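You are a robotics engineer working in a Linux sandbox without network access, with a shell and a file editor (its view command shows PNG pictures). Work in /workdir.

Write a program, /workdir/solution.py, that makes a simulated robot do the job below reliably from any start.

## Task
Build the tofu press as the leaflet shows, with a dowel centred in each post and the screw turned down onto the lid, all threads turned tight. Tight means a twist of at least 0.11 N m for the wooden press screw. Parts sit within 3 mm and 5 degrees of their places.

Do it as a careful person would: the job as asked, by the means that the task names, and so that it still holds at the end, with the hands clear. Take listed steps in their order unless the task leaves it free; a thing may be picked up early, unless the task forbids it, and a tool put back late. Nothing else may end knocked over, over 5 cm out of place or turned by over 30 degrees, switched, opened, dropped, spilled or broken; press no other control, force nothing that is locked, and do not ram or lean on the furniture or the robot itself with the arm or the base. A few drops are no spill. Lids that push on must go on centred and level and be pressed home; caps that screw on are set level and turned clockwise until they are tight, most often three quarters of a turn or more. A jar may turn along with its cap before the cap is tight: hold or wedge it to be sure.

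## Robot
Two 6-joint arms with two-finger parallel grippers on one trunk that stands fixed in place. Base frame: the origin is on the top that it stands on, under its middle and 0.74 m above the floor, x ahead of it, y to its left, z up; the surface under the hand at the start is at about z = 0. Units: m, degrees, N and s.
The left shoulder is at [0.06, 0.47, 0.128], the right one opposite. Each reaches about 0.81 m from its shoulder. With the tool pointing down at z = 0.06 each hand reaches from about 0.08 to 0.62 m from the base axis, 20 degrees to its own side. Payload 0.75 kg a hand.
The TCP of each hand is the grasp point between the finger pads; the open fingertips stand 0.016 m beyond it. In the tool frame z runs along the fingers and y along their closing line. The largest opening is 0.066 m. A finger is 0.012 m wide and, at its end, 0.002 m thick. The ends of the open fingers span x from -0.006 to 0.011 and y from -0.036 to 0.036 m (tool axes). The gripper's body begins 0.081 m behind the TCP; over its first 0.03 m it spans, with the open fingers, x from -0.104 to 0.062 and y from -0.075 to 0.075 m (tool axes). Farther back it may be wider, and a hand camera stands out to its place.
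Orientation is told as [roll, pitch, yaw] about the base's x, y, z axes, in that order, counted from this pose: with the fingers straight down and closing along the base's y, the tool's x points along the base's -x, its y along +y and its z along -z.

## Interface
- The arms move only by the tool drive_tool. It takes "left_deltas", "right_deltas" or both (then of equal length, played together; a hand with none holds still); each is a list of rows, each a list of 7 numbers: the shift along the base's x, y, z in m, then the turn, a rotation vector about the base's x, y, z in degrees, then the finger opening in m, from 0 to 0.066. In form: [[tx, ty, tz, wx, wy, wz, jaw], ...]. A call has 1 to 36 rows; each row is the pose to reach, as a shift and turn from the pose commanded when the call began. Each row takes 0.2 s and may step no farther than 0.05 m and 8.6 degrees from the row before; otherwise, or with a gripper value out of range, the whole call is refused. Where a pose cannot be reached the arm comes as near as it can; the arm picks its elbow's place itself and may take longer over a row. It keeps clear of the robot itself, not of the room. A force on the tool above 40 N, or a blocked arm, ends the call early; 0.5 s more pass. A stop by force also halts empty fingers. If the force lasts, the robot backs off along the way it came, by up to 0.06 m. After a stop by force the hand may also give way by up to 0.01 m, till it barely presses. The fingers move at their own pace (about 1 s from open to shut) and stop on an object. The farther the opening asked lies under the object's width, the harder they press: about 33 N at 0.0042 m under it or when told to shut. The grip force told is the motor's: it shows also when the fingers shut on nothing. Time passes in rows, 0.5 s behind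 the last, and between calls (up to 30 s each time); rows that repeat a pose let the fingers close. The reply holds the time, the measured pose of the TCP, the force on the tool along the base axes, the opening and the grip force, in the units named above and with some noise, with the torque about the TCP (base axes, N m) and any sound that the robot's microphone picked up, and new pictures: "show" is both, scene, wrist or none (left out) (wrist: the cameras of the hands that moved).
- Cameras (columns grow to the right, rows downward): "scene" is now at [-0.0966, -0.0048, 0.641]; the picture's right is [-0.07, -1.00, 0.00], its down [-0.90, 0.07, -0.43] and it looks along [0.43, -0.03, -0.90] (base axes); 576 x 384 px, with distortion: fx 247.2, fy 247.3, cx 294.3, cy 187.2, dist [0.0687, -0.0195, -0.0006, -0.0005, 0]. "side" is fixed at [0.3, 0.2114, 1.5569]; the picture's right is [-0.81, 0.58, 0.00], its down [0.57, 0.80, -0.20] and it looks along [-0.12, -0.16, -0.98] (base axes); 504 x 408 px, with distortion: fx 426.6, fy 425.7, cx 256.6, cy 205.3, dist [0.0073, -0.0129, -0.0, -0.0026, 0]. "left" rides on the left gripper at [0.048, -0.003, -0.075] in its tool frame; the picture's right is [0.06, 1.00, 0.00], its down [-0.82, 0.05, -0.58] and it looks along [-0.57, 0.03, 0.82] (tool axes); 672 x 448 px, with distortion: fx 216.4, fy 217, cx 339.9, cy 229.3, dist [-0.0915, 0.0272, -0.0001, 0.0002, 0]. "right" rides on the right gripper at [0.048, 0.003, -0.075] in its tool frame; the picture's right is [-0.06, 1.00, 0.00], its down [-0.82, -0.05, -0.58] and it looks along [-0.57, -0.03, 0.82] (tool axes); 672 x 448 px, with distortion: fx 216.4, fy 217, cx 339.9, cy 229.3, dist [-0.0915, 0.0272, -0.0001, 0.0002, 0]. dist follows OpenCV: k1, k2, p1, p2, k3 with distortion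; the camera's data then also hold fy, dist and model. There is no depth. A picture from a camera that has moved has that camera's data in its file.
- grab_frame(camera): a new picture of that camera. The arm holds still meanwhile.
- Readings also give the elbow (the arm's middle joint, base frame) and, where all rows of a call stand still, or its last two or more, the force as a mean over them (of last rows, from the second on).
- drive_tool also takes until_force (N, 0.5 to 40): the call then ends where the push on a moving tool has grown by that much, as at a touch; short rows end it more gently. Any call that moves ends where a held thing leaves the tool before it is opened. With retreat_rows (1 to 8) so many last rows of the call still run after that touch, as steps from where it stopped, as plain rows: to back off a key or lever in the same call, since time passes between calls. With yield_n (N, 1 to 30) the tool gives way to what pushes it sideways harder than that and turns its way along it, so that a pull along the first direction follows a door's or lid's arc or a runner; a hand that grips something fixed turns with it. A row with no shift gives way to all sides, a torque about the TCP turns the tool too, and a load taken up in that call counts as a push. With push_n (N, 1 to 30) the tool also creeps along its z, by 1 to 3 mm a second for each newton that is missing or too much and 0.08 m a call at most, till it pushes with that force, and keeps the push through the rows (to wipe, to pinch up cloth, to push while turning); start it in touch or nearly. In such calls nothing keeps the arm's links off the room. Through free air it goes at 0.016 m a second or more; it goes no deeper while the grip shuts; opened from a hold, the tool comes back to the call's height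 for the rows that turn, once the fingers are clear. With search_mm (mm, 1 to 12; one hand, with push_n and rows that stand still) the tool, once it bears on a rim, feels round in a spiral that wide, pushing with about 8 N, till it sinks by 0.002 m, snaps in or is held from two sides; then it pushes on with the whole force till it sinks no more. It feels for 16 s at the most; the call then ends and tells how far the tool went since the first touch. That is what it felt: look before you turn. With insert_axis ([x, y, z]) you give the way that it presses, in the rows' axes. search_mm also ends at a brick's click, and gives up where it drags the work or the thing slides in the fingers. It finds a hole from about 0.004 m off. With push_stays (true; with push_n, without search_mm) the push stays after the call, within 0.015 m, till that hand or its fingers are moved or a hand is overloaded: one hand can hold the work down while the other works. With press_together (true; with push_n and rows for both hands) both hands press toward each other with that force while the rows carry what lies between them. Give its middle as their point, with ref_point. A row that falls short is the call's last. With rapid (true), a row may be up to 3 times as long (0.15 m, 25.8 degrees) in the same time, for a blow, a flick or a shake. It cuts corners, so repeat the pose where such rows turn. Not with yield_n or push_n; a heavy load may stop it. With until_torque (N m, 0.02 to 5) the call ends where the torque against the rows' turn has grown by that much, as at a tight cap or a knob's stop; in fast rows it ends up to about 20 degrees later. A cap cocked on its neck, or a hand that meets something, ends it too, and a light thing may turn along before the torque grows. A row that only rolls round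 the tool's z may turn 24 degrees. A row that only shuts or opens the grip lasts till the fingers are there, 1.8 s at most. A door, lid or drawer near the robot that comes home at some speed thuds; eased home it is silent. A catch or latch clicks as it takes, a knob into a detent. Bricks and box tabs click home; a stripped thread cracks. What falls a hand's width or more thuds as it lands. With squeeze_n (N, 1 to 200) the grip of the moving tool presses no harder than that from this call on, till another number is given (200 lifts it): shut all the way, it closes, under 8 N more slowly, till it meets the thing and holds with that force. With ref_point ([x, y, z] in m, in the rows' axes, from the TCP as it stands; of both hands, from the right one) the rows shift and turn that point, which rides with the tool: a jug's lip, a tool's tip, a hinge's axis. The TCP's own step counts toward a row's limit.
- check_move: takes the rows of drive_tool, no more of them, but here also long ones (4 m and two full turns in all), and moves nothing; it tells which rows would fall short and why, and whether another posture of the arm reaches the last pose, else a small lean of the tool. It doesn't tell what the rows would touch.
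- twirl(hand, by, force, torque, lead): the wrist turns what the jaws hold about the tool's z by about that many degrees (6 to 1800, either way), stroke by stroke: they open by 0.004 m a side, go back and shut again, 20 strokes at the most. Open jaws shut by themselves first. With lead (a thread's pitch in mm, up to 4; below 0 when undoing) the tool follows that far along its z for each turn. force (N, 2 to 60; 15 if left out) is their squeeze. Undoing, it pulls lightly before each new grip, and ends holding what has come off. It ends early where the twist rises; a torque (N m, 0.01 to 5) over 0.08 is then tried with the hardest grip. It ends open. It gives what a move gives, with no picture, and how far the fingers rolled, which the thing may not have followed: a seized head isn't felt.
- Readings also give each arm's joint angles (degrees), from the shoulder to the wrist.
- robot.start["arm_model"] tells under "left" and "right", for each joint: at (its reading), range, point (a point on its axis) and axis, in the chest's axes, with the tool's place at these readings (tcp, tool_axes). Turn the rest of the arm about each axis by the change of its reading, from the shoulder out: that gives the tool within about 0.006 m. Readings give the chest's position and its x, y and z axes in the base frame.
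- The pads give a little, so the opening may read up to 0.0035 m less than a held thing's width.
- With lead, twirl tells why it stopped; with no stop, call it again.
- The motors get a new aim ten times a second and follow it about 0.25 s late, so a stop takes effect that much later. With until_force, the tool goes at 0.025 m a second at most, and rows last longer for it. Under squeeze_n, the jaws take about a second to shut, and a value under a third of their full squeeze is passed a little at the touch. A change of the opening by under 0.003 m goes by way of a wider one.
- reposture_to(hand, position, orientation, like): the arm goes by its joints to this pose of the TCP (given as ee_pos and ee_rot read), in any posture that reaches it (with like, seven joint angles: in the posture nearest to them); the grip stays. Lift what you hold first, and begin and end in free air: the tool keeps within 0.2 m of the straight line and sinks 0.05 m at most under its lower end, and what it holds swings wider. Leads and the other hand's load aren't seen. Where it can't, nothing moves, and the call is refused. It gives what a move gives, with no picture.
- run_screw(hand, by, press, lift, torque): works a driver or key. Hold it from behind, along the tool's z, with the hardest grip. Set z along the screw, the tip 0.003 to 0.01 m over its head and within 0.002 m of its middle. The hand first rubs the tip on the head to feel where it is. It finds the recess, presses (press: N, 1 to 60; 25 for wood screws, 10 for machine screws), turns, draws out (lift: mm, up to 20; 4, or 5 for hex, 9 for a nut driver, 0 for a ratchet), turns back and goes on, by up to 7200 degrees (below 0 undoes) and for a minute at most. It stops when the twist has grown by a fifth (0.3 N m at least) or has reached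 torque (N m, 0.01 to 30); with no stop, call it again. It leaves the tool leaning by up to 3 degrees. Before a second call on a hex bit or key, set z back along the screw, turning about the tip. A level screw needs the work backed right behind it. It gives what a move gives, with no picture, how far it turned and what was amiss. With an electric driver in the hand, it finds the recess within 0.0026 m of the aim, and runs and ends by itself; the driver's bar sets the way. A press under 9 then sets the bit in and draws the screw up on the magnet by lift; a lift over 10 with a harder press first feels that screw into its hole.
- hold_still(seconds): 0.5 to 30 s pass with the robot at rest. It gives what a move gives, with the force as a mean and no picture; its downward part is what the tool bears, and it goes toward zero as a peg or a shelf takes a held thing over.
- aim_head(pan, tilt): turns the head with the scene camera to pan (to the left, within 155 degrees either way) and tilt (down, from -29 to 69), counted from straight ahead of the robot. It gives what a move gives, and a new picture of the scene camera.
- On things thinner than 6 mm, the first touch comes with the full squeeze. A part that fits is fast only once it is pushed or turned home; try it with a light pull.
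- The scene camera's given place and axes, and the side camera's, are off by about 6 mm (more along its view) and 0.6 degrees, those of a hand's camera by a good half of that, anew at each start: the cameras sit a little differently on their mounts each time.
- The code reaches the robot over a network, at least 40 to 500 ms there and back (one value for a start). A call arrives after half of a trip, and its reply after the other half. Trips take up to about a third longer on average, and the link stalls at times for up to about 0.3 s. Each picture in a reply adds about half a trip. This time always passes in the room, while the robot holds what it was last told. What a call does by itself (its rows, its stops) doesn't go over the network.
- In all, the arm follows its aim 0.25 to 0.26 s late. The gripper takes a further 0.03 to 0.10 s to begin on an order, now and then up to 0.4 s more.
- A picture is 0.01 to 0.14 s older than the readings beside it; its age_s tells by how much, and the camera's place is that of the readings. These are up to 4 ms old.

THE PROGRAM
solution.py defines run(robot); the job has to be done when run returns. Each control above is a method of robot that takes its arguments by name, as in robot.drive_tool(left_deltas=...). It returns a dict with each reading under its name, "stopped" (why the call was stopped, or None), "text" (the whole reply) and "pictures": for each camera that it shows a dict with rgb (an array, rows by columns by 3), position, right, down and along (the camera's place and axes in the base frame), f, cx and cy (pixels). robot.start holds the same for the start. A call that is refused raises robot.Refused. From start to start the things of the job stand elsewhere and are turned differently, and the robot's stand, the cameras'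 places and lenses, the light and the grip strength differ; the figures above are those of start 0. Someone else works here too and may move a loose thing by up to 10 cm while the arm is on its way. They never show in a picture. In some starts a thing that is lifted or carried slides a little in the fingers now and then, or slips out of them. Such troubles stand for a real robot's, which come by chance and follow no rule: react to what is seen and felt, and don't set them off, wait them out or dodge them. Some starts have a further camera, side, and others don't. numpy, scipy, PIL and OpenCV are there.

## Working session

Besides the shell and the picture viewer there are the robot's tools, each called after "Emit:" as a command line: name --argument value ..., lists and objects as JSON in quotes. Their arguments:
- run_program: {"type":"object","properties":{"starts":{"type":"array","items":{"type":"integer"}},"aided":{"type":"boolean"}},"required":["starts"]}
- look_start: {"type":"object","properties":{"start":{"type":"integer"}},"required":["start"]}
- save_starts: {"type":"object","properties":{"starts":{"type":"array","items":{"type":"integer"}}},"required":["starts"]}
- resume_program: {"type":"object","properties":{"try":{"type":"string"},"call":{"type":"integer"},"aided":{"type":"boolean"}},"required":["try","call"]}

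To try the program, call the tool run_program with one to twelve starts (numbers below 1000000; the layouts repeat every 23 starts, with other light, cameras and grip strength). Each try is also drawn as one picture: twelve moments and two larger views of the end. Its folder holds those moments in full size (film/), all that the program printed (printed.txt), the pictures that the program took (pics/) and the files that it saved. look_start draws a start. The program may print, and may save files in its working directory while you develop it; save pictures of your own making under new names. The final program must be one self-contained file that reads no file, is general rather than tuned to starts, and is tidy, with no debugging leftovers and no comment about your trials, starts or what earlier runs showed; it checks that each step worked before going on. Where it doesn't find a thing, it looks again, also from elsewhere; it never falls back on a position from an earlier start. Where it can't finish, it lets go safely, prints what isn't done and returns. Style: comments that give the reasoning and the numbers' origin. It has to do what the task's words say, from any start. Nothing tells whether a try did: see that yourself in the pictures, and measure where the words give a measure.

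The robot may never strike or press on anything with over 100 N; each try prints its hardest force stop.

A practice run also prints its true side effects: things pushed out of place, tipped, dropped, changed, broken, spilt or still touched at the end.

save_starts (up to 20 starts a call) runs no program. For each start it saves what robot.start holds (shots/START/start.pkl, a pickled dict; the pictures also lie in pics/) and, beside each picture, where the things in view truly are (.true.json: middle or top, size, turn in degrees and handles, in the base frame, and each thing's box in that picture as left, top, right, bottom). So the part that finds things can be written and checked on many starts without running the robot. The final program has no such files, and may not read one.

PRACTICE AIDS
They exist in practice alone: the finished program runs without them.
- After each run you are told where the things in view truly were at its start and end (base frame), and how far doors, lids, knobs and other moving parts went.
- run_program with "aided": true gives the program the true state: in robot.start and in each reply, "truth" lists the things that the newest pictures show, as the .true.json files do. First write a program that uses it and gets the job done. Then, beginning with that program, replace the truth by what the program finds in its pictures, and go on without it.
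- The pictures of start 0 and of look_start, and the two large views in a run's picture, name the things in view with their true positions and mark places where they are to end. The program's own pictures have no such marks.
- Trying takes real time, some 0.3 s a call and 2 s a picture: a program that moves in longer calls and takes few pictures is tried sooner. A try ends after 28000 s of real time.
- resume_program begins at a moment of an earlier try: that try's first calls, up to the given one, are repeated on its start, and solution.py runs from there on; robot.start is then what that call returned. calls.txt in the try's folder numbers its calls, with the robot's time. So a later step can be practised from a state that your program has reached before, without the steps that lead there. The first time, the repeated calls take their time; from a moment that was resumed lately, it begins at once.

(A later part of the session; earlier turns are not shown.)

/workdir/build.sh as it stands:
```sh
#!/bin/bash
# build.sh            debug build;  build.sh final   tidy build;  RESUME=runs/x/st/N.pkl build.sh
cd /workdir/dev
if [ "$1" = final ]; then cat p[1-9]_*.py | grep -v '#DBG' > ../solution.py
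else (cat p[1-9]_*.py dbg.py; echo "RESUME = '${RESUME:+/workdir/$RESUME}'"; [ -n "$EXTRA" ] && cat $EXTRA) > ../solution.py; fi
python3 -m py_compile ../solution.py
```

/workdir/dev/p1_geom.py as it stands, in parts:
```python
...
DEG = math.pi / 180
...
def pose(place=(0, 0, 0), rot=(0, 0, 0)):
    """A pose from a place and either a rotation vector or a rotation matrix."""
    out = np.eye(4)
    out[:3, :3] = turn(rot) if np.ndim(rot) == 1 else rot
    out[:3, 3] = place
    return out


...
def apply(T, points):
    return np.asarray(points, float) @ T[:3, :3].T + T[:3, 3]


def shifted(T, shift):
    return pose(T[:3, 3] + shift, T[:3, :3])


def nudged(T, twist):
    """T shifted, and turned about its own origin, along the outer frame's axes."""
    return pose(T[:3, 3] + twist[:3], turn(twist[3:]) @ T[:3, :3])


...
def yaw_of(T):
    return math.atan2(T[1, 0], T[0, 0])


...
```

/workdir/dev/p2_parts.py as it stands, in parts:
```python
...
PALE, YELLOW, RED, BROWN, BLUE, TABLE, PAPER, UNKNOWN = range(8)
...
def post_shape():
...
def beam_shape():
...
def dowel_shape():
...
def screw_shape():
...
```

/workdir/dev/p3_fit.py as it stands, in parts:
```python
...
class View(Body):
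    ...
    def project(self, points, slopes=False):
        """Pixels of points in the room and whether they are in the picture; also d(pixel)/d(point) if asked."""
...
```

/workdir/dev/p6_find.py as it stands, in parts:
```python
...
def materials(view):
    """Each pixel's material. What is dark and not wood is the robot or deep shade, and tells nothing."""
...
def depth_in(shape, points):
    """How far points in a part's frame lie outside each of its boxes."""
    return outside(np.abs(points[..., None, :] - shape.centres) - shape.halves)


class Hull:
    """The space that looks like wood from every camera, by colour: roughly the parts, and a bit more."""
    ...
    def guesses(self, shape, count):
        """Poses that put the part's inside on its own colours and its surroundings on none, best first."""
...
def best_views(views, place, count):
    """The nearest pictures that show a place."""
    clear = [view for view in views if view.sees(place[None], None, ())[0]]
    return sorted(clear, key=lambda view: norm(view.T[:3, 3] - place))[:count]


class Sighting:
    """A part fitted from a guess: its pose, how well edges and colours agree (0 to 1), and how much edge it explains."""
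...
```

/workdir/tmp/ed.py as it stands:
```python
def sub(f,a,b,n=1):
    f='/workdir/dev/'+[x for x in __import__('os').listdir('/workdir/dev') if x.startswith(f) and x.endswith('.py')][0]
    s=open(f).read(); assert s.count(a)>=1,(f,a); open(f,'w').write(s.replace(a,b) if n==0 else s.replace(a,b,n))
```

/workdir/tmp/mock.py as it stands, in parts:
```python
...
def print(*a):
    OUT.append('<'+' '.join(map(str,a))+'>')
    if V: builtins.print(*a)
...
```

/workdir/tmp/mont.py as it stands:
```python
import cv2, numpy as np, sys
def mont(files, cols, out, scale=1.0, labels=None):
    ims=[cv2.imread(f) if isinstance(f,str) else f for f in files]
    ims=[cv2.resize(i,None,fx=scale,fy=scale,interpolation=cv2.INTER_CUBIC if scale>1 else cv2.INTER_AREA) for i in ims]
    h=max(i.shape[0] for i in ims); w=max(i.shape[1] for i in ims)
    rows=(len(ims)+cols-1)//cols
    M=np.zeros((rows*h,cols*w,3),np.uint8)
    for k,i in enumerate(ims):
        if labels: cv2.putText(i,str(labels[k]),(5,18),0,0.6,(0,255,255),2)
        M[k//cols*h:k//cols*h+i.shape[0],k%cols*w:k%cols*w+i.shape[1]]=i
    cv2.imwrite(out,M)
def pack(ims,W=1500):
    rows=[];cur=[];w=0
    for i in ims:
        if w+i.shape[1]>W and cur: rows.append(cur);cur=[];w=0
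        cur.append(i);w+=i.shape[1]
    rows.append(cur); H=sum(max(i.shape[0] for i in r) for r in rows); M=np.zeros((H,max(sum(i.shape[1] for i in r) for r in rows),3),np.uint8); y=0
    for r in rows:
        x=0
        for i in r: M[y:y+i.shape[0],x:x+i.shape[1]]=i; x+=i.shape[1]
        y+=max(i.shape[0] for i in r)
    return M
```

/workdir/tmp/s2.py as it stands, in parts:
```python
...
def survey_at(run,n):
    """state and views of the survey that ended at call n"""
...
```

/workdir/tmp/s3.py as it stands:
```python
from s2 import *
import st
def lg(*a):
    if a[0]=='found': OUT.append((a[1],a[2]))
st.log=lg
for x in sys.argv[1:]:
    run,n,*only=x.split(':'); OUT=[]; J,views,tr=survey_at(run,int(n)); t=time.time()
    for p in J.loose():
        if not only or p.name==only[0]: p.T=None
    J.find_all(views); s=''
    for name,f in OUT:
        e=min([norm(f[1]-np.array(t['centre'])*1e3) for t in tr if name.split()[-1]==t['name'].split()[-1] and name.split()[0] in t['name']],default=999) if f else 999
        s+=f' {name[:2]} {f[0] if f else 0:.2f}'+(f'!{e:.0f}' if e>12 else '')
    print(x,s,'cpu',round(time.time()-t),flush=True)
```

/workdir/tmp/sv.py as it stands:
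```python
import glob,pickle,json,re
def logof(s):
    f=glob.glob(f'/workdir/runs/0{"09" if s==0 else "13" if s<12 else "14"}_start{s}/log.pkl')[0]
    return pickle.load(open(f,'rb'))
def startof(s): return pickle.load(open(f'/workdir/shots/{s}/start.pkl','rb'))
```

```bash
cd /workdir; cat dev/p8_work.py
```

```text
# ---------------------------------------------------------------- looking, taking and letting go

# The left hand's survey: the camera's place, the spot of the table that it looks at, and the heading of the picture's
# top in degrees. The right hand's is its mirror image. Together they show every spot of the table from several sides.
SURVEY = [((0.30, 0.16, 0.38), (0.30, 0.02), -90), ((0.42, 0.20, 0.36), (0.30, 0.06), -150),
          ((0.30, 0.36, 0.36), (0.30, 0.08), -90), ((0.17, 0.18, 0.36), (0.30, 0.05), 0),
          ((0.20, 0.25, 0.38), (0.15, 0.22), 0), ((0.20, 0.36, 0.38), (0.20, 0.27), -90),
          ((0.27, 0.38, 0.40), (0.32, 0.33), 0), ((0.38, 0.30, 0.38), (0.52, 0.32), 0),
          ((0.44, 0.44, 0.34), (0.44, 0.36), -90), ((0.30, 0.50, 0.38), (0.32, 0.46), -90)]
# Right fits reach a quality of 0.7 to 0.9, wrong ones stay under 0.56.
DOUBTFUL, FOUND, SURE = 0.45, 0.56, 0.72


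def gaze(arm, eye, spot, heading):
    """The tool's pose that shows a spot in the upper half of the picture, clear of the fingers."""
    sight, level = unit(np.subtract(spot, eye)), turn(heading * Z) @ X
    across = -unit(level - sight * (level @ sight))
    rot = np.c_[across, np.cross(sight, across), sight] @ turn(8 * DEG * Y)
    return pose(eye - rot @ arm.mount[:3, 3], rot)


def hand_body(arm, T):
    """A gripper as something that hides things from the other hand's camera."""
    own = hand_balls(arm.width) * 1e3
    return Body(T, block_shape(*([(c - 0.9 * ball[3], c + 0.9 * ball[3]) for c in ball[:3]] for ball in own)))


def about(point, deviations):
    """The covariance of a pose whose deviations are given for a point that lies this far from its origin."""
    lever = np.eye(6)
    lever[:3, 3:] = skew(point)
    return lever @ np.diag(deviations ** 2) @ lever.T


class Worker(Planner):
    """Keeps the planner's picture of the table true, and moves parts."""

    def __init__(self, robot):
        super().__init__(robot)
        self.robot, self.surveys, self.tried = robot, 0, None

    def other(self, arm):
        return self.arms[arm is self.arms[0]]

    def go(self, arm, T):
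        arm.swing(self.route(arm, arm.joints_for(T)))

    def park(self, *arms):
        for arm in arms or self.arms:
            arm.jaw = arm.jaw if arm.held else OPEN
            home = pose([0.33, 0.44 * arm.side, 0.32], DOWN)
            if norm(gap(arm.tool, home)[:3]) > 0.02:
                self.go(arm, home)

    def survey(self):
        """Pictures of the whole table, and from them the place of everything."""
        views = []
        self.park()
        for arm in self.arms:
            for eye, spot, heading in SURVEY:
                # A later survey looks from a little elsewhere, where there is room for that.
                mirror, jitters = np.array([1, arm.side, 1]), self.chance.uniform(-0.02, 0.02, (5 * (self.surveys > 0), 3))
                tools = [gaze(arm, eye * mirror + jitter, (*spot, 0.03) * mirror, heading * arm.side * DEG) for jitter in [*jitters, 0]]
                q = arm.joints_for(np.array(tools))
                good = (self.clearance(arm, q, OPEN) > 0.03) & (leeway(q) > 0)
                try:
                    self.go(arm, tools[np.r_[good[:-1], True].argmax()])
                    views.append(arm.look())
                except Trouble as trouble:
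                    print("a picture is left out:", trouble)
            self.park(arm)
        self.surveys += 1
        if self.base.T is None:
            self.calibrate(views)
        else:
            self.find_press(views)
        self.find_all(views)

    def calibrate(self, views):
        """Sets up the arms' and the cameras' models from the first pictures; the base is the pattern for that."""
        for arm in self.arms:
            own = [view for view in views if view.arm is arm]
            if not own:
                raise Trouble(f"the {arm.name} hand has no pictures")
            find_mount(arm, own[1::3] or own)
            arm.white = table_colour(own)
        for view in views:
            view.place()
        base = Body(None, self.base.shape)
        good = calibrate(self.arms, views, base)
        log("survey", [sum(view.arm is arm for view in good) for arm in self.arms], base.T is not None and base.T[:3, 3] * 1e3)  #DBG
        if any(sum(view.arm is arm for view in good) < 2 for arm in self.arms):
            raise Trouble("the base isn't seen well enough")
        self.base.T = base.T

    def find_press(self, views):
        """Finds the base again with all that sits in it: where it was, or else where the most wood is."""
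        base, parts, believed, found = self.base, self.fitted(), self.base.T, []
        grid = table_grid((0, 0.6), (-0.4, 0.4), 0.04, 0.004)
        tally = votes(views, grid.reshape(-1, 3))
        # The table beside a tall press looks like wood from some sides, so it takes three quarters of the votes.
        wood = np.clip((4 * tally[:, :BLUE].sum(1) - 3 * tally.sum(1)) / (tally.sum(1) + 0.3), -1, 1)
        guess = best_rectangle(wood.reshape(grid.shape[:2]), grid, (0.13, 0.085), np.arange(0, 180, 6) * DEG)[1]
        guess = guess @ pose(rot=math.pi * Z * (guess[:3, 0] @ believed[:3, 0] < 0))

        def fit_from(T, views, reaches):
            self.put_base(T)
            for view in views:
                view.place()
            ties = [Link(view) for view in views] + [Tie(part, base, part.seat, spread(1, 0.7)) for part in parts]
            return Fit(views, [base] + parts, ties + [resting(base, 0.02)], reaches=reaches)

        for start in [believed, guess] + [None] * 12:
            start = nudged(T, self.chance.normal(size=6) * spread(7, 3)) if start is None else start
            found.append((fit_from(start, best_views(views, start[:3, 3], 8), (12, 6, 3, 2)).quality(base), base.T))
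            quality, T = max(found, key=lambda pair: pair[0])
            if quality > SURE + 0.08:
                break
        log("survey again", len(found), round(quality, 2), T[:3, 3] * 1e3, round(yaw_of(T) / DEG, 1))  #DBG
        if quality < FOUND:
            self.put_base(believed)
            raise Trouble("the base isn't found")
        fit_from(T, views, (6, 3, 2))
        self.put_base(base.T)

    def find_all(self, views):
        boards = [T @ pose(rot=math.pi * Z * (T[1, 0] > 0)) for T in find_boards(views)]
        self.boards = [Body(T, rack_board_shape() if T[1, 3] > 0 else cradle_board_shape()) for T in boards]
        self.leaflet = find_leaflet(views) or self.leaflet
        self.fixtures[1:] = self.boards + [self.leaflet] * bool(self.leaflet)
        known, hidden = [self.base] + [self.leaflet] * bool(self.leaflet), {}
        for part in sorted(self.parts, key=lambda part: part.seat is None):
            if part.T is not None:
                others = [body for body in [self.base] + self.parts if body.T is not None and body is not part]
                sighting = Sighting(best_views(views, part.T[:3, 3], 6), part.shape, part.T, others, spread(3, 2), (4, 2))
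                log("again", part.name, round(sighting.quality, 2), mm(gap(sighting.T, part.T)))  #DBG
                if part.seat is None:
                    part.T = sighting.T if sighting.quality > FOUND + 0.05 else None
                elif sighting.quality < 0.35:
                    hidden[part], part.T, part.seat = part.seat, None, None
                if part.T is not None:
                    known.append(part)
        missing = [part for part in self.parts if part.T is None]
        if missing:
            hull = Hull(views, (0, -0.64, 0.002), (0.72, 0.64, 0.2), known + self.fixtures[:1], self.leaflet)
            # Big parts first: what is left of the wood then shows the small ones.
            for part in sorted(missing, key=lambda part: -part.shape.size.max() - (part.name == "lid") / 15):
                sighting = best_sighting(views, part.shape, hull.guesses(part.shape, 3), known)
                log("found", part.name, sighting and (round(sighting.quality, 2), sighting.T[:3, 3] * 1e3, sighting.T[2, :3]))  #DBG
                if sighting and sighting.quality > FOUND:
                    part.T = sighting.T
                    known.append(part)
                    hull.clear(part)
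                elif part in hidden:
                    # A fitted part that is nowhere else is still in the press, behind the others.
                    part.T, part.seat = self.base.T @ hidden[part], hidden[part]
        for part in self.loose():
            part.level()

    def search(self, views, shown, ties, others, starts, settled=()):
        """Fits the first tie's part or camera from its believed pose, and from others round about if that doesn't do.

        What else is tied starts out moved along with it, but for what is settled. Returns the best fit's quality.
        """
        tie, moving, ties = ties[0], [tie.body for tie in ties], [*ties, *settled]
        bodies = [tie.body for tie in ties]
        believed, best = [body.T for body in bodies], (-1, None)
        frame = np.kron(np.eye(2), np.eye(3) if tie.parent is None else tie.parent.T[:3, :3])
        twists = self.chance.multivariate_normal(np.zeros(6), np.linalg.inv(tie.weight), starts) @ frame.T
        for k, twist in enumerate(twists):
            move = nudged(believed[0], twist * np.clip((k - 1) / 4, 0, 1.5)) @ inv(believed[0])
            for body, T in zip(bodies, believed):
                body.T = move @ T if body in moving else T
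            fit = Fit(views, shown, ties, others, (12, 6, 3, 2) if k else (5, 3, 2))
            # What moves together agrees in any place, and so says nothing about the place.
            fit.edges = [edges for edges in fit.edges if (edges.view in moving) != (edges.body in moving)]
            # A fit far from the belief has to be clearly better than a near one.
            miss = tie.miss()[0]
            merit = fit.quality() - 0.03 * math.sqrt(miss @ tie.weight @ miss)
            best = max(best, (merit, [body.T for body in bodies]), key=lambda pair: pair[0])
            if best[0] > SURE - 0.012 * k:
                break
        for body, T in zip(bodies, best[1] if best[0] > DOUBTFUL else believed):
            body.T = T
        self.starts = k  #DBG
        return best[0]

    def spot(self, arm, part):
        """Finds a loose part in a new picture, relative to the hand that is about to take it."""
        view, before = arm.look(), part.T
        tie = Tie(part, None, part.T, spread((5, 5, 2), (1.5, 1.5, 4)))
        others = self.solids(part, *self.fixtures)
        quality = self.search([view], [part], [tie], others, 24) * colour_share([view], part, others, 0.7)
        log("spot", part.name, round(quality, 2), mm(gap(part.T, before))); show("spot", [view], [part])  #DBG
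        if quality < DOUBTFUL:
            part.T = None
            raise Trouble(f"the {part.name} isn't where it was")
        part.level()

    def grip_tie(self, arm, view):
        """The pads set a held part's place along the closing line; across it the part may slide and swivel."""
        part, nominal, to_camera = arm.held, inv(arm.grasp.T), inv(arm.mount)
        slide = gap(part.grip @ pose(apply(arm.grasp.T, TIPS)), nominal @ pose(apply(arm.grasp.T, TIPS)))
        believed = pose(TIPS + slide[:3] * (1, 0, 1), slide[4] * Y) @ pose(-TIPS) @ nominal
        axes = np.kron(np.eye(2), to_camera[:3, :3])
        doubt = about(TIPS - believed[:3, 3], spread((3, 0.5, 3), (1, 3, 0.8)))
        return Tie(part, view, to_camera @ believed, axes @ doubt @ axes.T)

    def check_hold(self, arm):
        part = arm.held
        # The pads give, and splay towards the hand, so that the opening may read well under the part's width.
        if not max(arm.grasp.width - 0.009, 0.004) < arm.width < arm.grasp.width + 0.003:
            log("width", arm.width)  #DBG
            part.T, arm.held = part.T if part is self.base else None, None
            raise Trouble(f"the {part.name} isn't in the hand")
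        part.T = arm.tool @ part.grip

    def see_grip(self, arm):
        """Finds how the part lies in the hand."""
        view, part = arm.look(), arm.held
        self.check_hold(arm)
        quality = self.search([view], [part], [self.grip_tie(arm, view)], [], 16)
        log("grip", part.name, round(quality, 2), mm(gap(inv(arm.tool) @ part.T, part.grip)), arm.width); show("grip", [view], [part])  #DBG
        part.grip = inv(arm.tool) @ part.T

    def measure(self, arm, *watchers, unsure=(), swivel=0):
        """Fits the press, and the part in the hand if any, to new pictures; the poses are relative to this arm's hand.

        A watcher is placed by the press, a held part by its own hand's camera, and that hand by all that shows
        it against the press. Then all is fitted together. Unsure parts only hide things. The press may have
        turned about the fingers by `swivel` degrees. Returns the pictures.
        """
        base, parts, held = self.base, [part for part in self.fitted() if part not in unsure], [arm.held] * bool(arm.held)
        press, views = [base] + parts, [arm.look()]
        self.put_base(base.T)

        def camera_tie(view):
            doubt = about(base.T[:3, 3] - view.T[:3, 3], spread((5, 5, 2.5), (0.8, 0.8, 1.5)))
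            return Tie(view, None, view.T, doubt + about((arm.tool - view.T)[:3, 3], spread(0, (0, 0, swivel))))

        if held:
            self.check_hold(arm)
        for watcher in watchers:
            view = watcher.look()
            view.T, view.screens = nudged(view.T, watcher.bias), [hand_body(arm, arm.tool)]
            quality = self.search([view], press, [camera_tie(view)], [*held, *unsure], 30)
            log("  fit watcher", round(quality, 2), self.starts, mm(gap(view.T, watcher.tool @ watcher.mount)))  #DBG
            if quality > FOUND:
                views.append(view)
            else: show("lost", [view], press)  #DBG
        own = views[0]
        grips = [self.grip_tie(arm, own) for _ in held]
        if held:
            quality = self.search([own], held, grips, press, 16)
            log("  fit held", round(quality, 2), self.starts, mm(gap(inv(arm.tool) @ arm.held.T, arm.held.grip)))  #DBG
        placed = [Tie(view, None, view.T, spread(4, 1)) for view in views[1:]]
        quality = self.search(views, press + held, [camera_tie(own)] + grips, unsure, 30, placed)
        log("  fit own", round(quality, 2), self.starts, mm(gap(own.T, arm.tool @ arm.mount)))  #DBG
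        if quality < DOUBTFUL:
            show("lost", views, press + held)  #DBG
            raise Trouble("the press isn't where it was")
        back = arm.tool @ arm.mount @ inv(own.T)
        for body in [*press, *held, *unsure, *views]:
            body.T = back @ body.T
        level = pose([*base.T[:2, 3], 0.02], yaw_of(base.T) * Z)
        ties = [Tie(base, None, level, spread((3, 3, 2), (0.6, 0.6, 1)))] + [Tie(view, None, view.T, spread(4, 1)) for view in views[1:]]
        ties += [Tie(part, base, part.seat, spread((1, 1, 0.7), 0.7)) for part in parts]
        # A part that is home has little play. Without this, poor views of it would add up their errors.
        ties += [Tie(part, base, part.place, spread(1.5, 1.5)) for part in parts
                 if part.name not in ("dowel", "screw") and norm(gap(part.seat, part.place)[:3]) < 0.004]
        fit = Fit(views, press + held, ties + grips, unsure, (4, 2))
        log("  fit", *[f"{b.name[:5]} {fit.quality(b):.2f}/" + "+".join(str(int(fit.support(b, v)[1])) for v in views) for b in press + held]); show("fit", views, press + held)  #DBG
        if fit.quality() < FOUND:
            raise Trouble("the pictures of the press don't agree")
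        for view in views[1:]:
            view.arm.bias = gap(level @ inv(base.T) @ view.T, view.arm.tool @ view.arm.mount)
        for part in parts:
            part.seat = inv(base.T) @ part.T
        for part in held:
            part.grip = inv(arm.tool) @ part.T
        return views

    def inspect(self, part, arm, *watchers):
        """Finds how a part that has just been let go sits in the press."""
        views = self.measure(arm, *watchers, unsure=[part])
        part.T, others = self.base.T @ part.seat, self.solids(part, *self.fixtures)
        quality = self.search(views, [part], [Tie(part, None, part.T, spread(2, 2))], others, 16)
        quality *= colour_share(views, part, others, 0.7)
        part.level()
        part.seat = inv(self.base.T) @ part.T
        log("SEAT", part.name, round(quality, 2), mm(gap(inv(part.place) @ part.seat, np.eye(4))), truth(self, part)); show("seat", views, [part] + others)  #DBG
        if quality < DOUBTFUL:
            raise Trouble(f"the {part.name} isn't where it was let go")

    def watch(self, arm, part, grip, poses):
        """Puts the other hand where its camera best shows a part against the press, at the last of the poses through
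        which this hand will take it. Returns the watchers: that hand or none."""
        watcher, T, press = self.other(arm), poses[-1], [self.base] + [each for each in self.fitted() if each is not part]
        tools = []
        for bearing, rise, reach, roll, drop in itertools.product(range(0, 360, 20), (15, 30, 50), (0.17, 0.23),
                                                                  (0, -60, 60, -120, 120), (0, 0.5)):
            eye = T[:3, 3] + reach * turn(bearing * DEG * Z) @ turn(-rise * DEG * Y) @ X
            tools.append(gaze(watcher, eye, T[:3, 3] * (1, 1, 1 - drop), (bearing + 180 + roll) * DEG))
        q, now = watcher.joints_for(np.array(tools)), arm.q
        q = q[leeway(q) > 4 * DEG]
        working = [each @ inv(grip) @ pose(-back * Z) for each in poses for back in (0, arm.grasp.back)]
        for arm.q in [now, *arm.joints_for(np.array(working))]:
            q = q[self.clearance(watcher, q, OPEN) > 0.025] if len(q) else q
        arm.q = now
        moving = [Body(each, part.shape) for each in poses]
        q = q[distance(*balls(watcher, q, OPEN), moving) > 0.025] if len(q) else q

        def knowledge(view, tool):
            """What a camera would tell of the press and of the part."""
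            view.T, bodies = tool @ view.arm.mount, press + moving[-1:]
            each = [Edges(view, body, bodies, 0).information(T[:3, 3]) for body in bodies]
            return sum(each[:-1]) + np.diag(1 / spread(30, 10) ** 2), each[-1] + np.diag(1 / spread(30, 10) ** 2)

        def joined(a, b):
            return np.linalg.inv(np.linalg.inv(a) + np.linalg.inv(b))

        own, view = joined(*knowledge(copy.copy(arm.view), T @ inv(grip))), copy.copy(watcher.view)
        view.screens = [hand_body(arm, T @ inv(grip))]
        q = self.chance.permutation(q)[:90]
        # The doubt that a view leaves is how far, squared and on average, the part's points could be off.
        levers = np.array([np.c_[np.eye(3), -skew(point)] for point in part.shape.skin @ T[:3, :3].T])
        moment = np.einsum("nik,nil->kl", levers, levers) / len(levers)
        doubts = [np.trace(np.linalg.solve(0.3 * own + joined(*knowledge(view, watcher.tool_at(each))), moment)) for each in q]
        for k in np.argsort(doubts)[:4]:
            try:
                watcher.jaw, watcher.bias = OPEN, np.zeros(6)
                watcher.swing(self.route(watcher, q[k]))
                log("watch", len(q), round(doubts[k] ** 0.5 * 1e3, 2), q[k] / DEG)  #DBG
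                return [watcher]
            except Trouble:
                pass
        return []

    def take_hold(self, part, arm, grasp, see):
        """Goes to a part, finds it again from near by with `see`, and shuts the fingers on it."""
        arm.jaw, self.tried = grasp.opening, grasp
        self.go(arm, part.T @ grasp.T @ pose(-grasp.back * Z))
        for _ in range(3):
            see()
            if norm((inv(part.T @ grasp.T) @ arm.tool)[:2, 3]) < 0.005:
                break
            arm.line(part.T @ grasp.T @ pose(-grasp.back * Z))
        arm.line(part.T @ grasp.T @ pose(-0.022 * Z))
        see()
        arm.line(part.T @ grasp.T, 0.006)
        log("at grasp", part.name, mm(gap(inv(part.T @ grasp.T) @ arm.tool, np.eye(4))))  #DBG
        self.shut_on(part, arm, grasp)

    def shut_on(self, part, arm, grasp):
        arm.grasp = grasp
        arm.grip(0)
        arm.held, part.grip = part, inv(grasp.T)
        self.check_hold(arm)

    def pick(self, part, arm, grasp):
        def room(lift):
            q = arm.joints_for(shifted(arm.tool, lift)[None])
            return min(self.clearance(arm, q, arm.width, load=True)[0], leeway(q)[0] / 10)

        part.has_sat, part.place = False, None
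        self.take_hold(part, arm, grasp, lambda: self.spot(arm, part))
        arm.line(shifted(arm.tool, max(self.lifts(part, part.T), key=room)), 0.008)
        self.see_grip(arm)

    def carry(self, arm, T):
        self.go(arm, T @ inv(arm.held.grip))
        self.check_hold(arm)

    def steer(self, arm, T, pace=0.006, pressing=False):
        arm.line(T @ inv(arm.held.grip), pace, pressing)

    def let_go(self, arm, leave=True):
        part = arm.held
        arm.relax()
        arm.grip(arm.grasp.opening)
        part.T, arm.held = arm.tool @ part.grip, None
        if leave:
            arm.line(arm.tool @ pose(-arm.grasp.back * Z), 0.008)

    def set_down(self, arm, T):
        part = arm.held
        self.carry(arm, shifted(T, 0.03 * Z))
        self.see_grip(arm)
        self.steer(arm, shifted(T, -0.003 * Z))
        self.let_go(arm)
        part.T = T
        self.spot(arm, part)

    def put_away(self, arm):
        """Sets the held part down on a free spot near by, upright if it can be."""
        part = arm.held
        for stance in (np.eye(3), part.stance()):
            spots = list(itertools.islice(self.free_spots(part, stance), 200))
            ratings = [self.rate_resting(arm, [arm.grasp], part, T)[0] - 2 * norm(gap(T, part.T)[:3]) for T in spots]
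            if max(ratings, default=-np.inf) > -np.inf:
                return self.set_down(arm, spots[int(np.argmax(ratings))])
        raise Trouble(f"there is no room to set the {part.name} down")

    def lower(self, arm):
        """Lowers the held part straight onto whatever is under it, and lets go."""
        drops = np.arange(0, 0.4, 0.002)
        q = arm.joints_for(np.array([shifted(arm.tool, -drop * Z) for drop in drops]))
        free = (self.clearance(arm, q, arm.jaw, load=True) > 0) & (leeway(q) > 0)
        try:
            arm.line(shifted(arm.tool, -drops[free.argmin()] * Z), 0.006)
        finally:
            self.let_go(arm)

    def withdraw(self, arm):
        """Takes an empty hand out from between the things, the way its fingers point or else straight up."""
        if arm.jaw == 0:
            arm.grip(arm.grasp.opening)
        # Nothing on the table is as high as 0.24 m.
        for back, way in itertools.product((BACK_OFF, BACK_OFF / 2), (-arm.tool[:3, 2], Z)) if arm.tool[2, 3] < 0.27 else ():
            T = shifted(arm.tool, back * way)
            path = arm.path_to(T)
            now, then = self.clearance(arm, np.array([arm.q, path[-1]]), arm.jaw)
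            if leeway(path).min() > -4 * DEG and then >= min(now, 0.02):
                return arm.line(T, 0.008)

    def drag(self, arm, grasp, poses):
        """Slides the base along poses, with the held side just eased off the table.

        Friction holds the soft arm back and twists the base in the pads, by up to 30 degrees. So it goes by stages of
        30 mm or 11 degrees, and the hand goes on by what is seen to be left.
        """
        base, press = self.base, [self.base] + self.fitted()

        def slide(goal):
            T = goal @ inv(base.T) @ arm.tool_at(arm.aim)
            if self.clearance(arm, arm.joints_for(T[None]), arm.width, press)[0] < 0.002:
                raise Trouble("there is no room for the hand")
            arm.line(T, 0.006, pressing=True)
            self.put_base(arm.tool @ base.grip)
            self.measure(arm, swivel=5)
            self.put_base(base.T)
            base.grip, miss = inv(arm.tool) @ base.T, gap(goal, base.T)
            log("  dragging", mm(miss), round(yaw_of(inv(base.grip) @ inv(grasp.T)) / DEG), arm.width)  #DBG
            return max(norm(miss[:3]) / 0.005, abs(miss[5]) / (2 * DEG))

        self.take_hold(base, arm, grasp, lambda: self.measure(arm))
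        self.put_base(base.T)
        arm.held, base.grip, arm.aim = None, inv(arm.tool) @ base.T, arm.joints_for(shifted(arm.tool, 0.0005 * Z))
        try:
            for goal, tolerance in [(T, 2.5) for T in poses[3:-2:3]] + [(poses[-1], 1)]:
                for _ in range(3):
                    if slide(goal) < tolerance:
                        break
        except Trouble as trouble:
            print("the base is let go early:", trouble)
        self.put_base(arm.tool @ base.grip)
        arm.relax()
        arm.grip(grasp.opening)
        arm.line(arm.tool @ pose(-BACK_OFF * Z), 0.008)
        self.measure(arm, swivel=5)
```

```bash
cd /workdir/runs; grep -E '^46 .*found' 029_start51/log.txt | cut -c1-200; grep -E '^799 ' 029_start51/log.txt | cut -c1-200; grep -E '^629 ' 029_start27/log.txt | cut -c1-200; cat ../tmp/s_a.txt | tail -3
```

```text
46 101s found beam (np.float64(0.83), array([ 135.27, -187.8 ,   15.94]), array([ 0.  , -0.01,  1.  ]))
46 101s found lid (np.float64(0.36), array([197.87, 303.2 ,  63.44]), array([-0.16,  0.99, -0.05]))
46 101s found post (np.float64(0.79), array([ 418.33, -106.74,   55.09]), array([ 0.03, -0.88,  0.47]))
46 101s found post (np.float64(0.79), array([ 615.85, -376.7 ,   82.39]), array([-0.01, -0.  ,  1.  ]))
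46 101s found long side (np.float64(0.8), array([445.18, 420.86,  40.77]), array([ 0.01, -0.01,  1.  ]))
46 101s found long side (np.float64(0.8), array([385.46, 424.98,  40.78]), array([ 0.  , -0.01,  1.  ]))
46 101s found short side (np.float64(0.81), array([321.46, 439.8 ,  35.89]), array([ 0.  , -0.02,  1.  ]))
46 101s found short side (np.float64(0.79), array([261.8 , 443.67,  37.04]), array([-0.  , -0.01,  1.  ]))
46 101s found screw (np.float64(0.75), array([ 351.19, -359.14,   49.13]), array([-0.  ,  0.01,  1.  ]))
46 101s found dowel (np.float64(0.88), array([ 313.55, -291.5 ,   22.29]), array([-0.21, -0.02,  0.98]))
46 101s found dowel (np.float64(0.85), array([ 314.8 , -222.26,   23.03]), array([-0.02,  0.02,  1.  ]))
799 1674s survey again 1 0.83 [254.46  -3.82  19.66] -2.6
799 1674s again long side 0.75 [0.5 1.1 -0.5 | 1.8 0.9 0.5]
799 1674s again long side 0.82 [-0.1 -1.5 1.1 | -3.2 -0.5 0.4]
799 1674s again short side 0.61 [0.8 -0.4 1.0 | -0.1 -0.5 0.1]
799 1674s again short side 0.46 [0.3 0.1 0.7 | 0.0 0.0 0.2]
799 1674s again lid 0.73 [-0.9 0.7 -1.7 | -0.9 -0.1 -0.2]
799 1674s again post 0.77 [0.2 0.5 -0.4 | 0.9 0.1 0.3]
799 1674s again post 0.82 [-1.3 -0.1 -1.4 | 0.1 -0.4 0.6]
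799 1674s again beam 0.84 [0.3 -0.4 1.0 | 0.9 -0.2 0.2]
799 1674s again dowel 0.63 [-0.4 -0.3 0.1 | -1.1 0.1 -0.1]
799 1674s again dowel 0.67 [-0.3 -1.5 0.5 | 0.6 0.3 -0.9]
799 1674s found screw (np.float64(0.75), array([ 362.72, -359.23,   50.71]), array([-0.01,  0.01,  1.  ]))
799 1674s MARK move
799 1674s PLAN screw right 4.36 cost 0 [  0.   0. 135.]
629 1207s survey again 1 0.91 [255.97  -6.16  19.74] -2.3
629 1207s again long side 0.85 [-0.3 0.5 0.3 | 1.5 -0.2 0.1]
629 1207s again long side 0.85 [0.3 -0.7 -0.1 | -0.7 0.6 -0.3]
629 1207s again short side 0.56 [-0.6 -0.2 -0.1 | 0.1 0.9 -0.0]
629 1207s again short side 0.5 [-0.6 -0.4 -0.3 | -0.4 1.3 -0.8]
629 1207s again lid 0.57 [-0.1 -0.1 0.2 | 0.4 -0.1 -0.1]
629 1207s again post 0.88 [0.3 -0.4 -0.9 | -0.2 -0.1 -0.1]
629 1207s again post 0.83 [0.4 -0.3 -0.1 | 0.3 0.1 -0.2]
629 1207s again beam 0.91 [0.2 -0.7 0.3 | 0.7 -0.3 0.1]
629 1207s again dowel 0.75 [0.0 -1.0 -0.3 | 1.3 0.1 -0.7]
629 1207s again screw 0.83 [0.3 -0.2 -1.0 | 0.2 -0.7 -0.3]
629 1207s found dowel (np.float64(0.89), array([ 315.05, -269.46,   21.77]), array([-0.06, -0.01,  1.  ]))
629 1207s MARK move
629 1207s PLAN dowel right 3.54 cost 0.75 [112.    0.  127.7]
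029_start51:46  be 0.83 li 0.35!18 po 0.80 po 0.79 lo 0.80 lo 0.80 sh 0.81 sh 0.79 sc 0.76 do 0.88 do 0.85 cpu 60
029_start52:739  sc 0.86 do 0.90 do 0.89 cpu 15
029_start51:799  sc 0.75 do 0.37!67 cpu 37
```

```bash
cd /workdir/tmp; cat > t1.py <<'E'
from s2 import *
import st
J,views,tr=survey_at('029_start51',46)
for t in tr:
    if 'lid' in t['name']: print(t)
P=np.array([t['centre'] for t in tr if 'lid' in t['name']][0])
ims=[]
for v in best_views(views,P,6):
    px=v.project(P[None])[0][0].astype(int); im=v.rgb[...,::-1].copy(); m=materials(v)
    pal=np.array([[0,200,255],[0,255,255],[0,0,255],[0,60,120],[255,0,0],[128,128,128],[255,255,255],[0,0,0],[0,0,0]],np.uint8)
    x0,y0=np.clip(px-[100,100],0,[472,248]); ims.append(np.vstack([im[y0:y0+200,x0:x0+200],pal[m][y0:y0+200,x0:x0+200]]))
cv2.imwrite('a.png',np.hstack(ims)); print(PALE,YELLOW,RED,BROWN,BLUE,TABLE,PAPER,UNKNOWN)
E
timeout 200 python3 t1.py 2>&1 | tail -5 | cut -c1-400; cat ../dev/p2_parts.py
```

```text
survey again 1 0.89 [359.86  36.03  20.21] 87.3
{'name': 'mould lid', 'centre': [0.198, 0.302, 0.045], 'size': [0.107, 0.077, 0.075], 'yaw': 64.0, 'tilt': 8, 'foot_top_z': [0.0, 0.091]}
0 1 2 3 4 5 6 7


# ---------------------------------------------------------------- the parts
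# Sizes in mm, measured in close pictures of the parts. Each origin is the middle of the part's bounding box,
# and z is up when the part sits in the finished press.

PALE, YELLOW, RED, BROWN, BLUE, TABLE, PAPER, UNKNOWN = range(8)


def base_shape():
    s = Shape()
    end = [(130, -85), (130, -15), (126.5, -11.5), (98.6, -11.5), (98.6, 11.5), (126.5, 11.5), (130, 15), (130, 85)]
    s.prism(end + [(-u, -v) for u, v in end], "z", 2.2, 20)
    s.box((-98.6, 98.6), (-14, 14), (2.2, 20), PALE)
    for k in (-1, 1):
        s.outline(rectangle(80.75, 5.7, 0, k * 45.05), "z", 20, 1, hole=True)
        runner = rectangle(127, 12, 0, k * 68)
        s.outline(runner, "z", -20, -1)
        s.walls(runner, "z", -20, 2.2)
        s.box((-127, 127), (k * 56, k * 80), (-20, 2.2), BROWN)
        s.box((-130, 130), (k * 13, k * 85), (2.2, 20), PALE)
    for u, v in itertools.product(range(-40, 41, 20), (-24, 0, 24)):
        s.outline(circle(2.2, u, v, 8), "z", 20, 1, hole=True)
    return s.finish()


def long_shape():
    s = Shape()
    s.prism(mirrored([(78, -30), (80, -28), (80, 30), (65.7, 30), (65.7, 2.2), (54.3, 2.2), (54.3, 30)]), "y", -5, 5)
    s.box((-80, 80), (-5, 5), (-29.5, 2.2), YELLOW)
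    s.box((-54.3, 54.3), (-5, 5), (1, 30), YELLOW)
    for k in (-1, 1):
        s.box((k * 65.7, k * 80), (-5, 5), (1, 30), YELLOW)
        for u, v in itertools.product((-36, -12, 12, 36), (-12, 8)):
            s.outline(circle(1.8, u, v, 8), "y", k * 5, k, hole=True)
    return s.finish((90, 0), (-90, 0), (180, 0))


def short_shape():
    s = Shape()
    s.prism(mirrored([(37.3, -27.5), (39.3, -24), (39.3, 0.4), (50.7, 0.4), (50.7, -24), (52.7, -27.5), (65, -27.5),
                      (65, 27.5)]), "y", -5, 5)
    s.box((-65, 65), (-5, 5), (0.4, 27.5), RED)
    s.box((-39.3, 39.3), (-5, 5), (-27, 1.4), RED)
    for k in (-1, 1):
        s.box((k * 50.7, k * 65), (-5, 5), (-27, 1.4), RED)
        for u, v in itertools.product((-22, 0, 22), (-14.5, 5.5)):
            s.outline(circle(1.8, u, v, 8), "y", k * 5, k, hole=True)
    return s.finish((90, 0), (-90, 0), (180, 0))


def lid_shape():
    s = Shape()
    s.prism(mirrored([(51.5, -38.5), (53.5, -36.5), (53.5, 36.5), (51.5, 38.5)]), "z", -37.5, -25.5)
    s.prism(rectangle(19.7, 17.3), "z", -25.5, 37.5)
    s.box((-52.5, 52.5), (-37.5, 37.5), (-37.5, -25.5), YELLOW)
    s.box((-19.7, 19.7), (-17.3, 17.3), (-25.5, 37.5), PALE)
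    for u, v in itertools.product((-38, 38), (-22, 0, 22)):
        s.outline(circle(1.8, u, v, 8), "z", -25.5, 1, hole=True)
    return s.finish((90, 0), (-90, 0), (0, 90), (0, -90), (180, 0))


def post_shape():
    s = Shape()
    s.prism(mirrored([(20, -82), (20, -69), (11, -66.5), (11, -48.2), (20, -48.2), (20, 32), (10, 32), (10, 78.5),
                      (8, 82)]), "x", -13, 13)
    for k in (-1, 1):
        s.outline(circle(6.5, 0, 59.5, 16), "y", k * 10, k, hole=True)
    for half, low, high in ((20, -82, -69), (11, -70, -47), (20, -48.2, 32), (10, 31, 81)):
        s.box((-13, 13), (-half, half), (low, high), PALE)
    return s.finish((90, 0), (-90, 0), (0, 90), (0, -90), (60, 0), (-60, 0), (0, 60), (0, -60))


def beam_shape():
    s = Shape()
    corner = [(134 + 6 * math.sin(a), -16 - 6 * math.cos(a)) for a in np.arange(5) * math.pi / 8]
    s.prism(mirrored(corner + [(u, -v) for u, v in corner[::-1]]), "z", -15, 5, smooth=True)
    for k in (-1, 1):
        s.outline(rectangle(13.75, 10.75, k * 112.1), "z", 5, 1, hole=True)
        s.outline(rectangle(13.75, 10.75, k * 112.1), "z", -15, -1, hole=True)
    s.outline(circle(12.6, corners=24), "z", -15, -1, hole=True)
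    s.prism(circle(22, corners=32), "z", 5, 13, smooth=True)
    s.outline(circle(12.6, corners=24), "z", 15, 1, hole=True)
    s.box((-138, 138), (-22, 22), (-15, 5), RED)
    s.box((-15, 15), (-15, 15), (5, 11), PALE)
    return s.finish((90, 0), (-90, 0), (180, 0))


def dowel_shape():
    s = Shape()
    s.ROUND = 0.002
    s.walls(circle(6), "y", -35.5, 35.5, smooth=True)
    for k in (-1, 1):
        s.outline(circle(4.7, corners=12), "y", k * 37, k)
    s.box((-4.2, 4.2), (-36, 36), (-4.2, 4.2), BROWN)
    return s.finish()


def screw_shape():
    s = Shape()
    s.ROUND = 0.007
    knob = [corner * (20.7 + 1.3 * math.cos(k * math.pi / 4)) for k, corner in enumerate(np.array(circle(1, corners=48)))]
    s.outline(knob, "z", 16.7, -1)
    s.walls([corner for corner in knob if norm(corner) > 21], "z", 16.7, 34.3, smooth=True)
    s.bevel(knob, 34.3, 39, 0.84)
    s.outline(circle(11.2), "z", -39, -1)
    s.walls(circle(11.2), "z", -39, 17, smooth=True)
    s.box((-14, 14), (-14, 14), (17, 39), PALE)
    s.box((-7.5, 7.5), (-7.5, 7.5), (-39, 17), PALE)
    return s.finish((80, 0), (-80, 0), (180, 0))


def leaflet_shape():
    """An A3 sheet that leans back by 30 degrees on a stand; the origin is under the middle of its lower edge."""
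    s = Shape()
    corners = [np.array(corner) for corner in ((0, -210, 6.5), (0, 210, 6.5), (148, 210, 264), (148, -210, 264))]
    s.lines = [(a, b, unit([-0.87, 0, 0.5]), unit([0.87, 0, -0.5]), False) for a, b in zip(corners, np.roll(corners, 1, 0))]
    s.box((0, 195), (-210, 210), (0, 5), PAPER)
    for step in np.arange(20) / 20:
        s.box((148 * step + 1, 148 * step + 12), (-210, 210), (258 * step, 258 * step + 13), PAPER)
    return s.finish()


def block_shape(*boxes):
    """Something that is only kept clear of, not looked for."""
    s = Shape()
    s.outline(rectangle(1, 1), "z", 0, 1)
    for box in boxes:
        s.box(*box, BLUE)
    return s.finish()


def rack_board_shape():
    """The left board with its four racks; the origin is on its top, and x points to the robot's right."""
    return block_shape(((-150, 150), (-130, 130), (-10, 0)),
                       *(((-103, -22), (y - 12, y + 12), (0, 14)) for y in (-90, -30, 30, 90)))


def cradle_board_shape():
    """The right board with two ribs, four cradles, a round socket and two square ones."""
    return block_shape(((-150, 150), (-130, 130), (-10, 0)), ((-104, -66), (66, 104), (0, 26)),
                       *(((x - 4, x + 4), (-122, -78), (0, 13)) for x in (-70, 70)),
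                       *(((x - 13, x + 13), (y - 4, y + 4), (0, 17)) for x in (-100, -30) for y in (-37, 8)),
                       *(((x - 21, x + 21), (60, 114), (0, 14)) for x in (38, 118)))


def room_shape():
    """In the robot's frame: the wall on its left, its trunk with the trunk's foot, and the arms' feet."""
    return block_shape(((-400, 900), (610, 700), (0, 900)), ((-150, 25), (-25, 25), (0, 900)), ((-50, 50), (-50, 50), (0, 70)),
                       *(((-100, 160), (y - 100, y + 100), (0, 15)) for y in (-470, 470)),
                       *(((-100, 130), (y - 70, y + 70), (0, 80)) for y in (-470, 470)),
                       *(((-100, 105), (y - 55, y + 55), (0, 150)) for y in (-470, 470)))


# Corners of one finger in the tool's frame, y counted from the pad outwards, triangulated from the hand's pictures.
FINGER = dict(tip=(8.48, 0.3, 15.54), back=(-1.53, 0.05, 14.67), root=(-25.06, 6.61, -50.88), strut=(6.82, 3.91, -24.91),
              knee=(10.54, 6.06, -44.21), heel=(18.31, 6.98, -52.25), foot=(14.9, 7.48, -56.32),
              sole=(-4.88, 7.23, -56.45), flank=(16.55, 20.27, -25.95))
FINGER_EDGES = ("tip", "back"), ("back", "root"), ("strut", "knee"), ("knee", "heel"), ("foot", "sole"), ("tip", "flank")
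# Two hulls that cover a finger and its carriage in the picture.
FINGER_HULLS = (list(FINGER.values()) + [(20, 27, -37), (-30, 8, -62)],
                [(20, 27, -37), (22, 50, -40), (20, 80, -47), (-5, 75, -65), (-30, 8, -62), (20, 6, -66)])


def fingers_shape(opening):
    s = Shape()
    s.SPACING = 1.2
    for k in (-1, 1):
        face = unit([0.5, -0.3 * k, -0.8])
        for edge in FINGER_EDGES:
            a, b = ((np.array(FINGER[name]) + [0, 500 * opening, 0]) * [1, k, 1] for name in edge)
            s.lines.append((a, b, face, -face, False))
    s.box((0, 1), (0, 1), (0, 1), BROWN)
    return s.finish()
```

View /workdir/tmp/a.png

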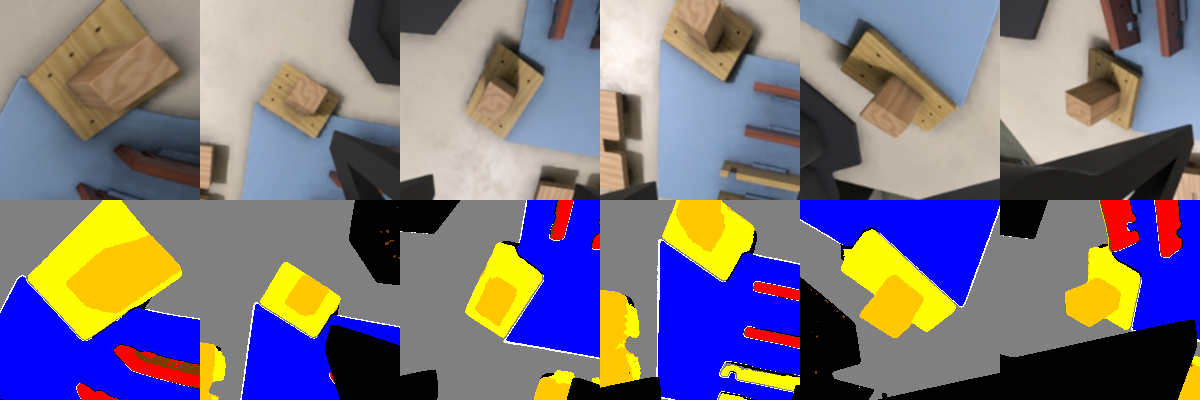

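```bash
cd /workdir/tmp; cat > t1.py <<'E'
from s2 import *
import st
J,views,tr=survey_at('029_start51',46)
p=J.kinds['lid'][0]
known=[J.base,J.leaflet]+[q for q in J.parts if q.T is not None and q.name=='beam']
hull=Hull(views,(0,-0.64,0.002),(0.72,0.64,0.2),known+J.fixtures[:1],J.leaflet)
for T in hull.guesses(p.shape,3):
    s=Sighting(best_views(views,T[:3,3],6),p.shape,T,known); print('  ',(T[:3,3]*1e3).round(),T[:3,2].round(2),round(yaw_of(T)/DEG),'->',round(s.quality,2),(s.T[:3,3]*1e3).round(),s.T[:3,2].round(2),round(yaw_of(s.T)/DEG))
for yaw in (64,-26):
  for tl in ((8,0),(-8,0),(0,8),(0,-8)):
    T=pose([.198,.302,.045],yaw*DEG*Z)@pose(rot=np.r_[tl,0]*DEG)
    s=Sighting(best_views(views,T[:3,3],6),p.shape,T,known); print(yaw,tl,'->',round(s.quality,2),(s.T[:3,3]*1e3).round(),s.T[:3,2].round(2),round(yaw_of(s.T)/DEG))
E
timeout 200 python3 t1.py 2>&1 | tail -25 | cut -c1-200
```

```text
survey again 1 0.89 [359.86  36.03  20.21] 87.3
   [189. 298.  40.] [-0.06  0.02  1.  ] 104 -> 0.3 [189. 298.  42.] [-0.08  0.05  1.  ] 103
   [199. 307.  58.] [-0.07 -0.04  1.  ] -3 -> 0.28 [196. 307.  50.] [-0.1   0.01  0.99] -2
   [200. 311.  40.] [-0.06  0.02  1.  ] 168 -> 0.27 [196. 309.  42.] [-0.06 -0.04  1.  ] 171
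   [192. 303.  45.] [-0.93  0.38 -0.01] 68 -> 0.31 [194. 303.  50.] [-0.92  0.39 -0.  ] 67
   [192. 307.  60.] [-0.91  0.41 -0.  ] 66 -> 0.31 [197. 308.  59.] [-0.91  0.41  0.  ] 66
   [192. 307.  65.] [-0.91  0.42 -0.03] 58 -> 0.27 [197. 306.  64.] [-0.91  0.41 -0.04] 58
   [192. 303.  59.] [-0.95  0.29 -0.1 ] 74 -> 0.28 [194. 304.  62.] [-0.94  0.33 -0.1 ] 71
   [193. 307.  52.] [-0.92  0.39 -0.03] 130 -> 0 [193. 305.  51.] [-0.93  0.35  0.04] -84
   [197. 306.  38.] [0.05 1.   0.04] 177 -> 0 [196. 305.  35.] [0.03 1.   0.05] 179
64 (8, 0) -> 0.64 [197. 304.  48.] [-0.06 -0.03  1.  ] 63
64 (-8, 0) -> 0.79 [194. 304.  47.] [-0.13  0.    0.99] 64
64 (0, 8) -> 0.78 [195. 305.  47.] [-0.13 -0.    0.99] 64
64 (0, -8) -> 0.79 [194. 305.  47.] [-0.13 -0.    0.99] 64
-26 (8, 0) -> 0.34 [196. 305.  46.] [-0.07 -0.01  1.  ] -26
-26 (-8, 0) -> 0.29 [194. 301.  51.] [0.   0.13 0.99] -25
-26 (0, 8) -> 0.31 [197. 304.  50.] [ 0.02 -0.01  1.  ] -25
-26 (0, -8) -> 0.35 [194. 305.  45.] [-0.17  0.05  0.98] -26
```

```bash
cd /workdir/tmp; cat > e1.py <<'E'
from ed import sub
sub('p6_', '''    A half-hidden part is guessed off along its length, and too high. If need be, the guesses are slid and lowered.
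    """
    length, found = np.eye(3)[shape.size.argmax()], []
    lowered = [shifted(T, -min(apply(T, shape.points)[:, 2].min(), 0.008) * Z) for T in guesses]
    for starts in (guesses, [T @ pose(slide * length) for T in lowered for slide in (-0.04, -0.02, 0, 0.02, 0.04)]):
''', '''    A part that is seen from few sides is guessed too high, off along its length, or turned. If need be, the guesses
    are varied in those ways.
    """
    length, found = np.eye(3)[shape.size.argmax()], []
    lowered = [shifted(T, -min(apply(T, shape.points)[:, 2].min(), 0.008) * Z) for T in guesses]
    slid = [T @ pose(slide * length) for T in lowered for slide in (-0.04, -0.02, 0, 0.02, 0.04)]
    turned = [nudged(T, np.r_[0, 0, 0, 0, 0, by * DEG]) for T in lowered for by in range(20, 180, 20)]
    for starts in (guesses, slid, turned):
''')
sub('p6_', '''        # No part reaches into the table, or far into another one.
''','''        # No part reaches into the table, or farther into another one than a dowel does into its post.
''')
sub('p6_','sum(shares) > 0.25','sum(shares) > 0.45')
E
python3 e1.py; cd ..; ./build.sh; cd tmp; cat > t1.py <<'E'
from st import *
sh=dowel_shape(); core=sh.bulk+0.8*(sh.skin-sh.bulk)
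for dy in (0,.01,.02,.03): print((depth_in(post_shape(),core+[0,dy,.0595]).min(-1)<0).mean())
sh=screw_shape(); core=sh.bulk+0.8*(sh.skin-sh.bulk); print((depth_in(beam_shape(),core+[0,0,.02]).min(-1)<0).mean())
sh=post_shape(); core=sh.bulk+0.8*(sh.skin-sh.bulk); print((depth_in(beam_shape(),core+[.112,0,-.047]).min(-1)<0).mean())
E
timeout 100 python3 t1.py 2>&1 | tail -8
(timeout 560 python3 s3.py 029_start51:46 029_start55:151:post 029_start55:455:post 029_start55:499:post 029_start51:799 > s_a.txt 2>&1 &) ; timeout 560 python3 s3.py  029_start55:46 029_start55:411:post 029_start55:543:post 029_start55:591:post 029_start27:629 > s_b.txt 2>&1; cat s_a.txt s_b.txt | tail -30 | cut -c1-250
```

```text
0.3333333333333333
0.3333333333333333
0.3333333333333333
0.11904761904761904
0.22641509433962265
0.11235955056179775
029_start51:46  be 0.83 li 0.79 po 0.80 po 0.79 lo 0.80 lo 0.80 sh 0.81 sh 0.79 sc 0.76 do 0.88 do 0.85 cpu 77
029_start55:151:post  po 0.87 po 0.90 cpu 31
029_start55:455:post  po 0.62 cpu 61
029_start55:499:post  po 0.62 cpu 122
029_start51:799  sc 0.75 cpu 14
029_start68:854  sc 0.75 do 0.
029_start55:46  be 0.83 li 0.88 po 0.88 po 0.84 lo 0.81 lo 0.80 sh 0.86 sh 0.83 sc 0.79 do 0.90 do 0.89 cpu 59
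029_start55:411:post  po 0.42!426 po 0.42!426 cpu 158
029_start55:543:post  po 0.86 cpu 21
029_start55:591:post  po 0.64 cpu 52
029_start27:629  sc 0.83 do 0.89 cpu 13
```

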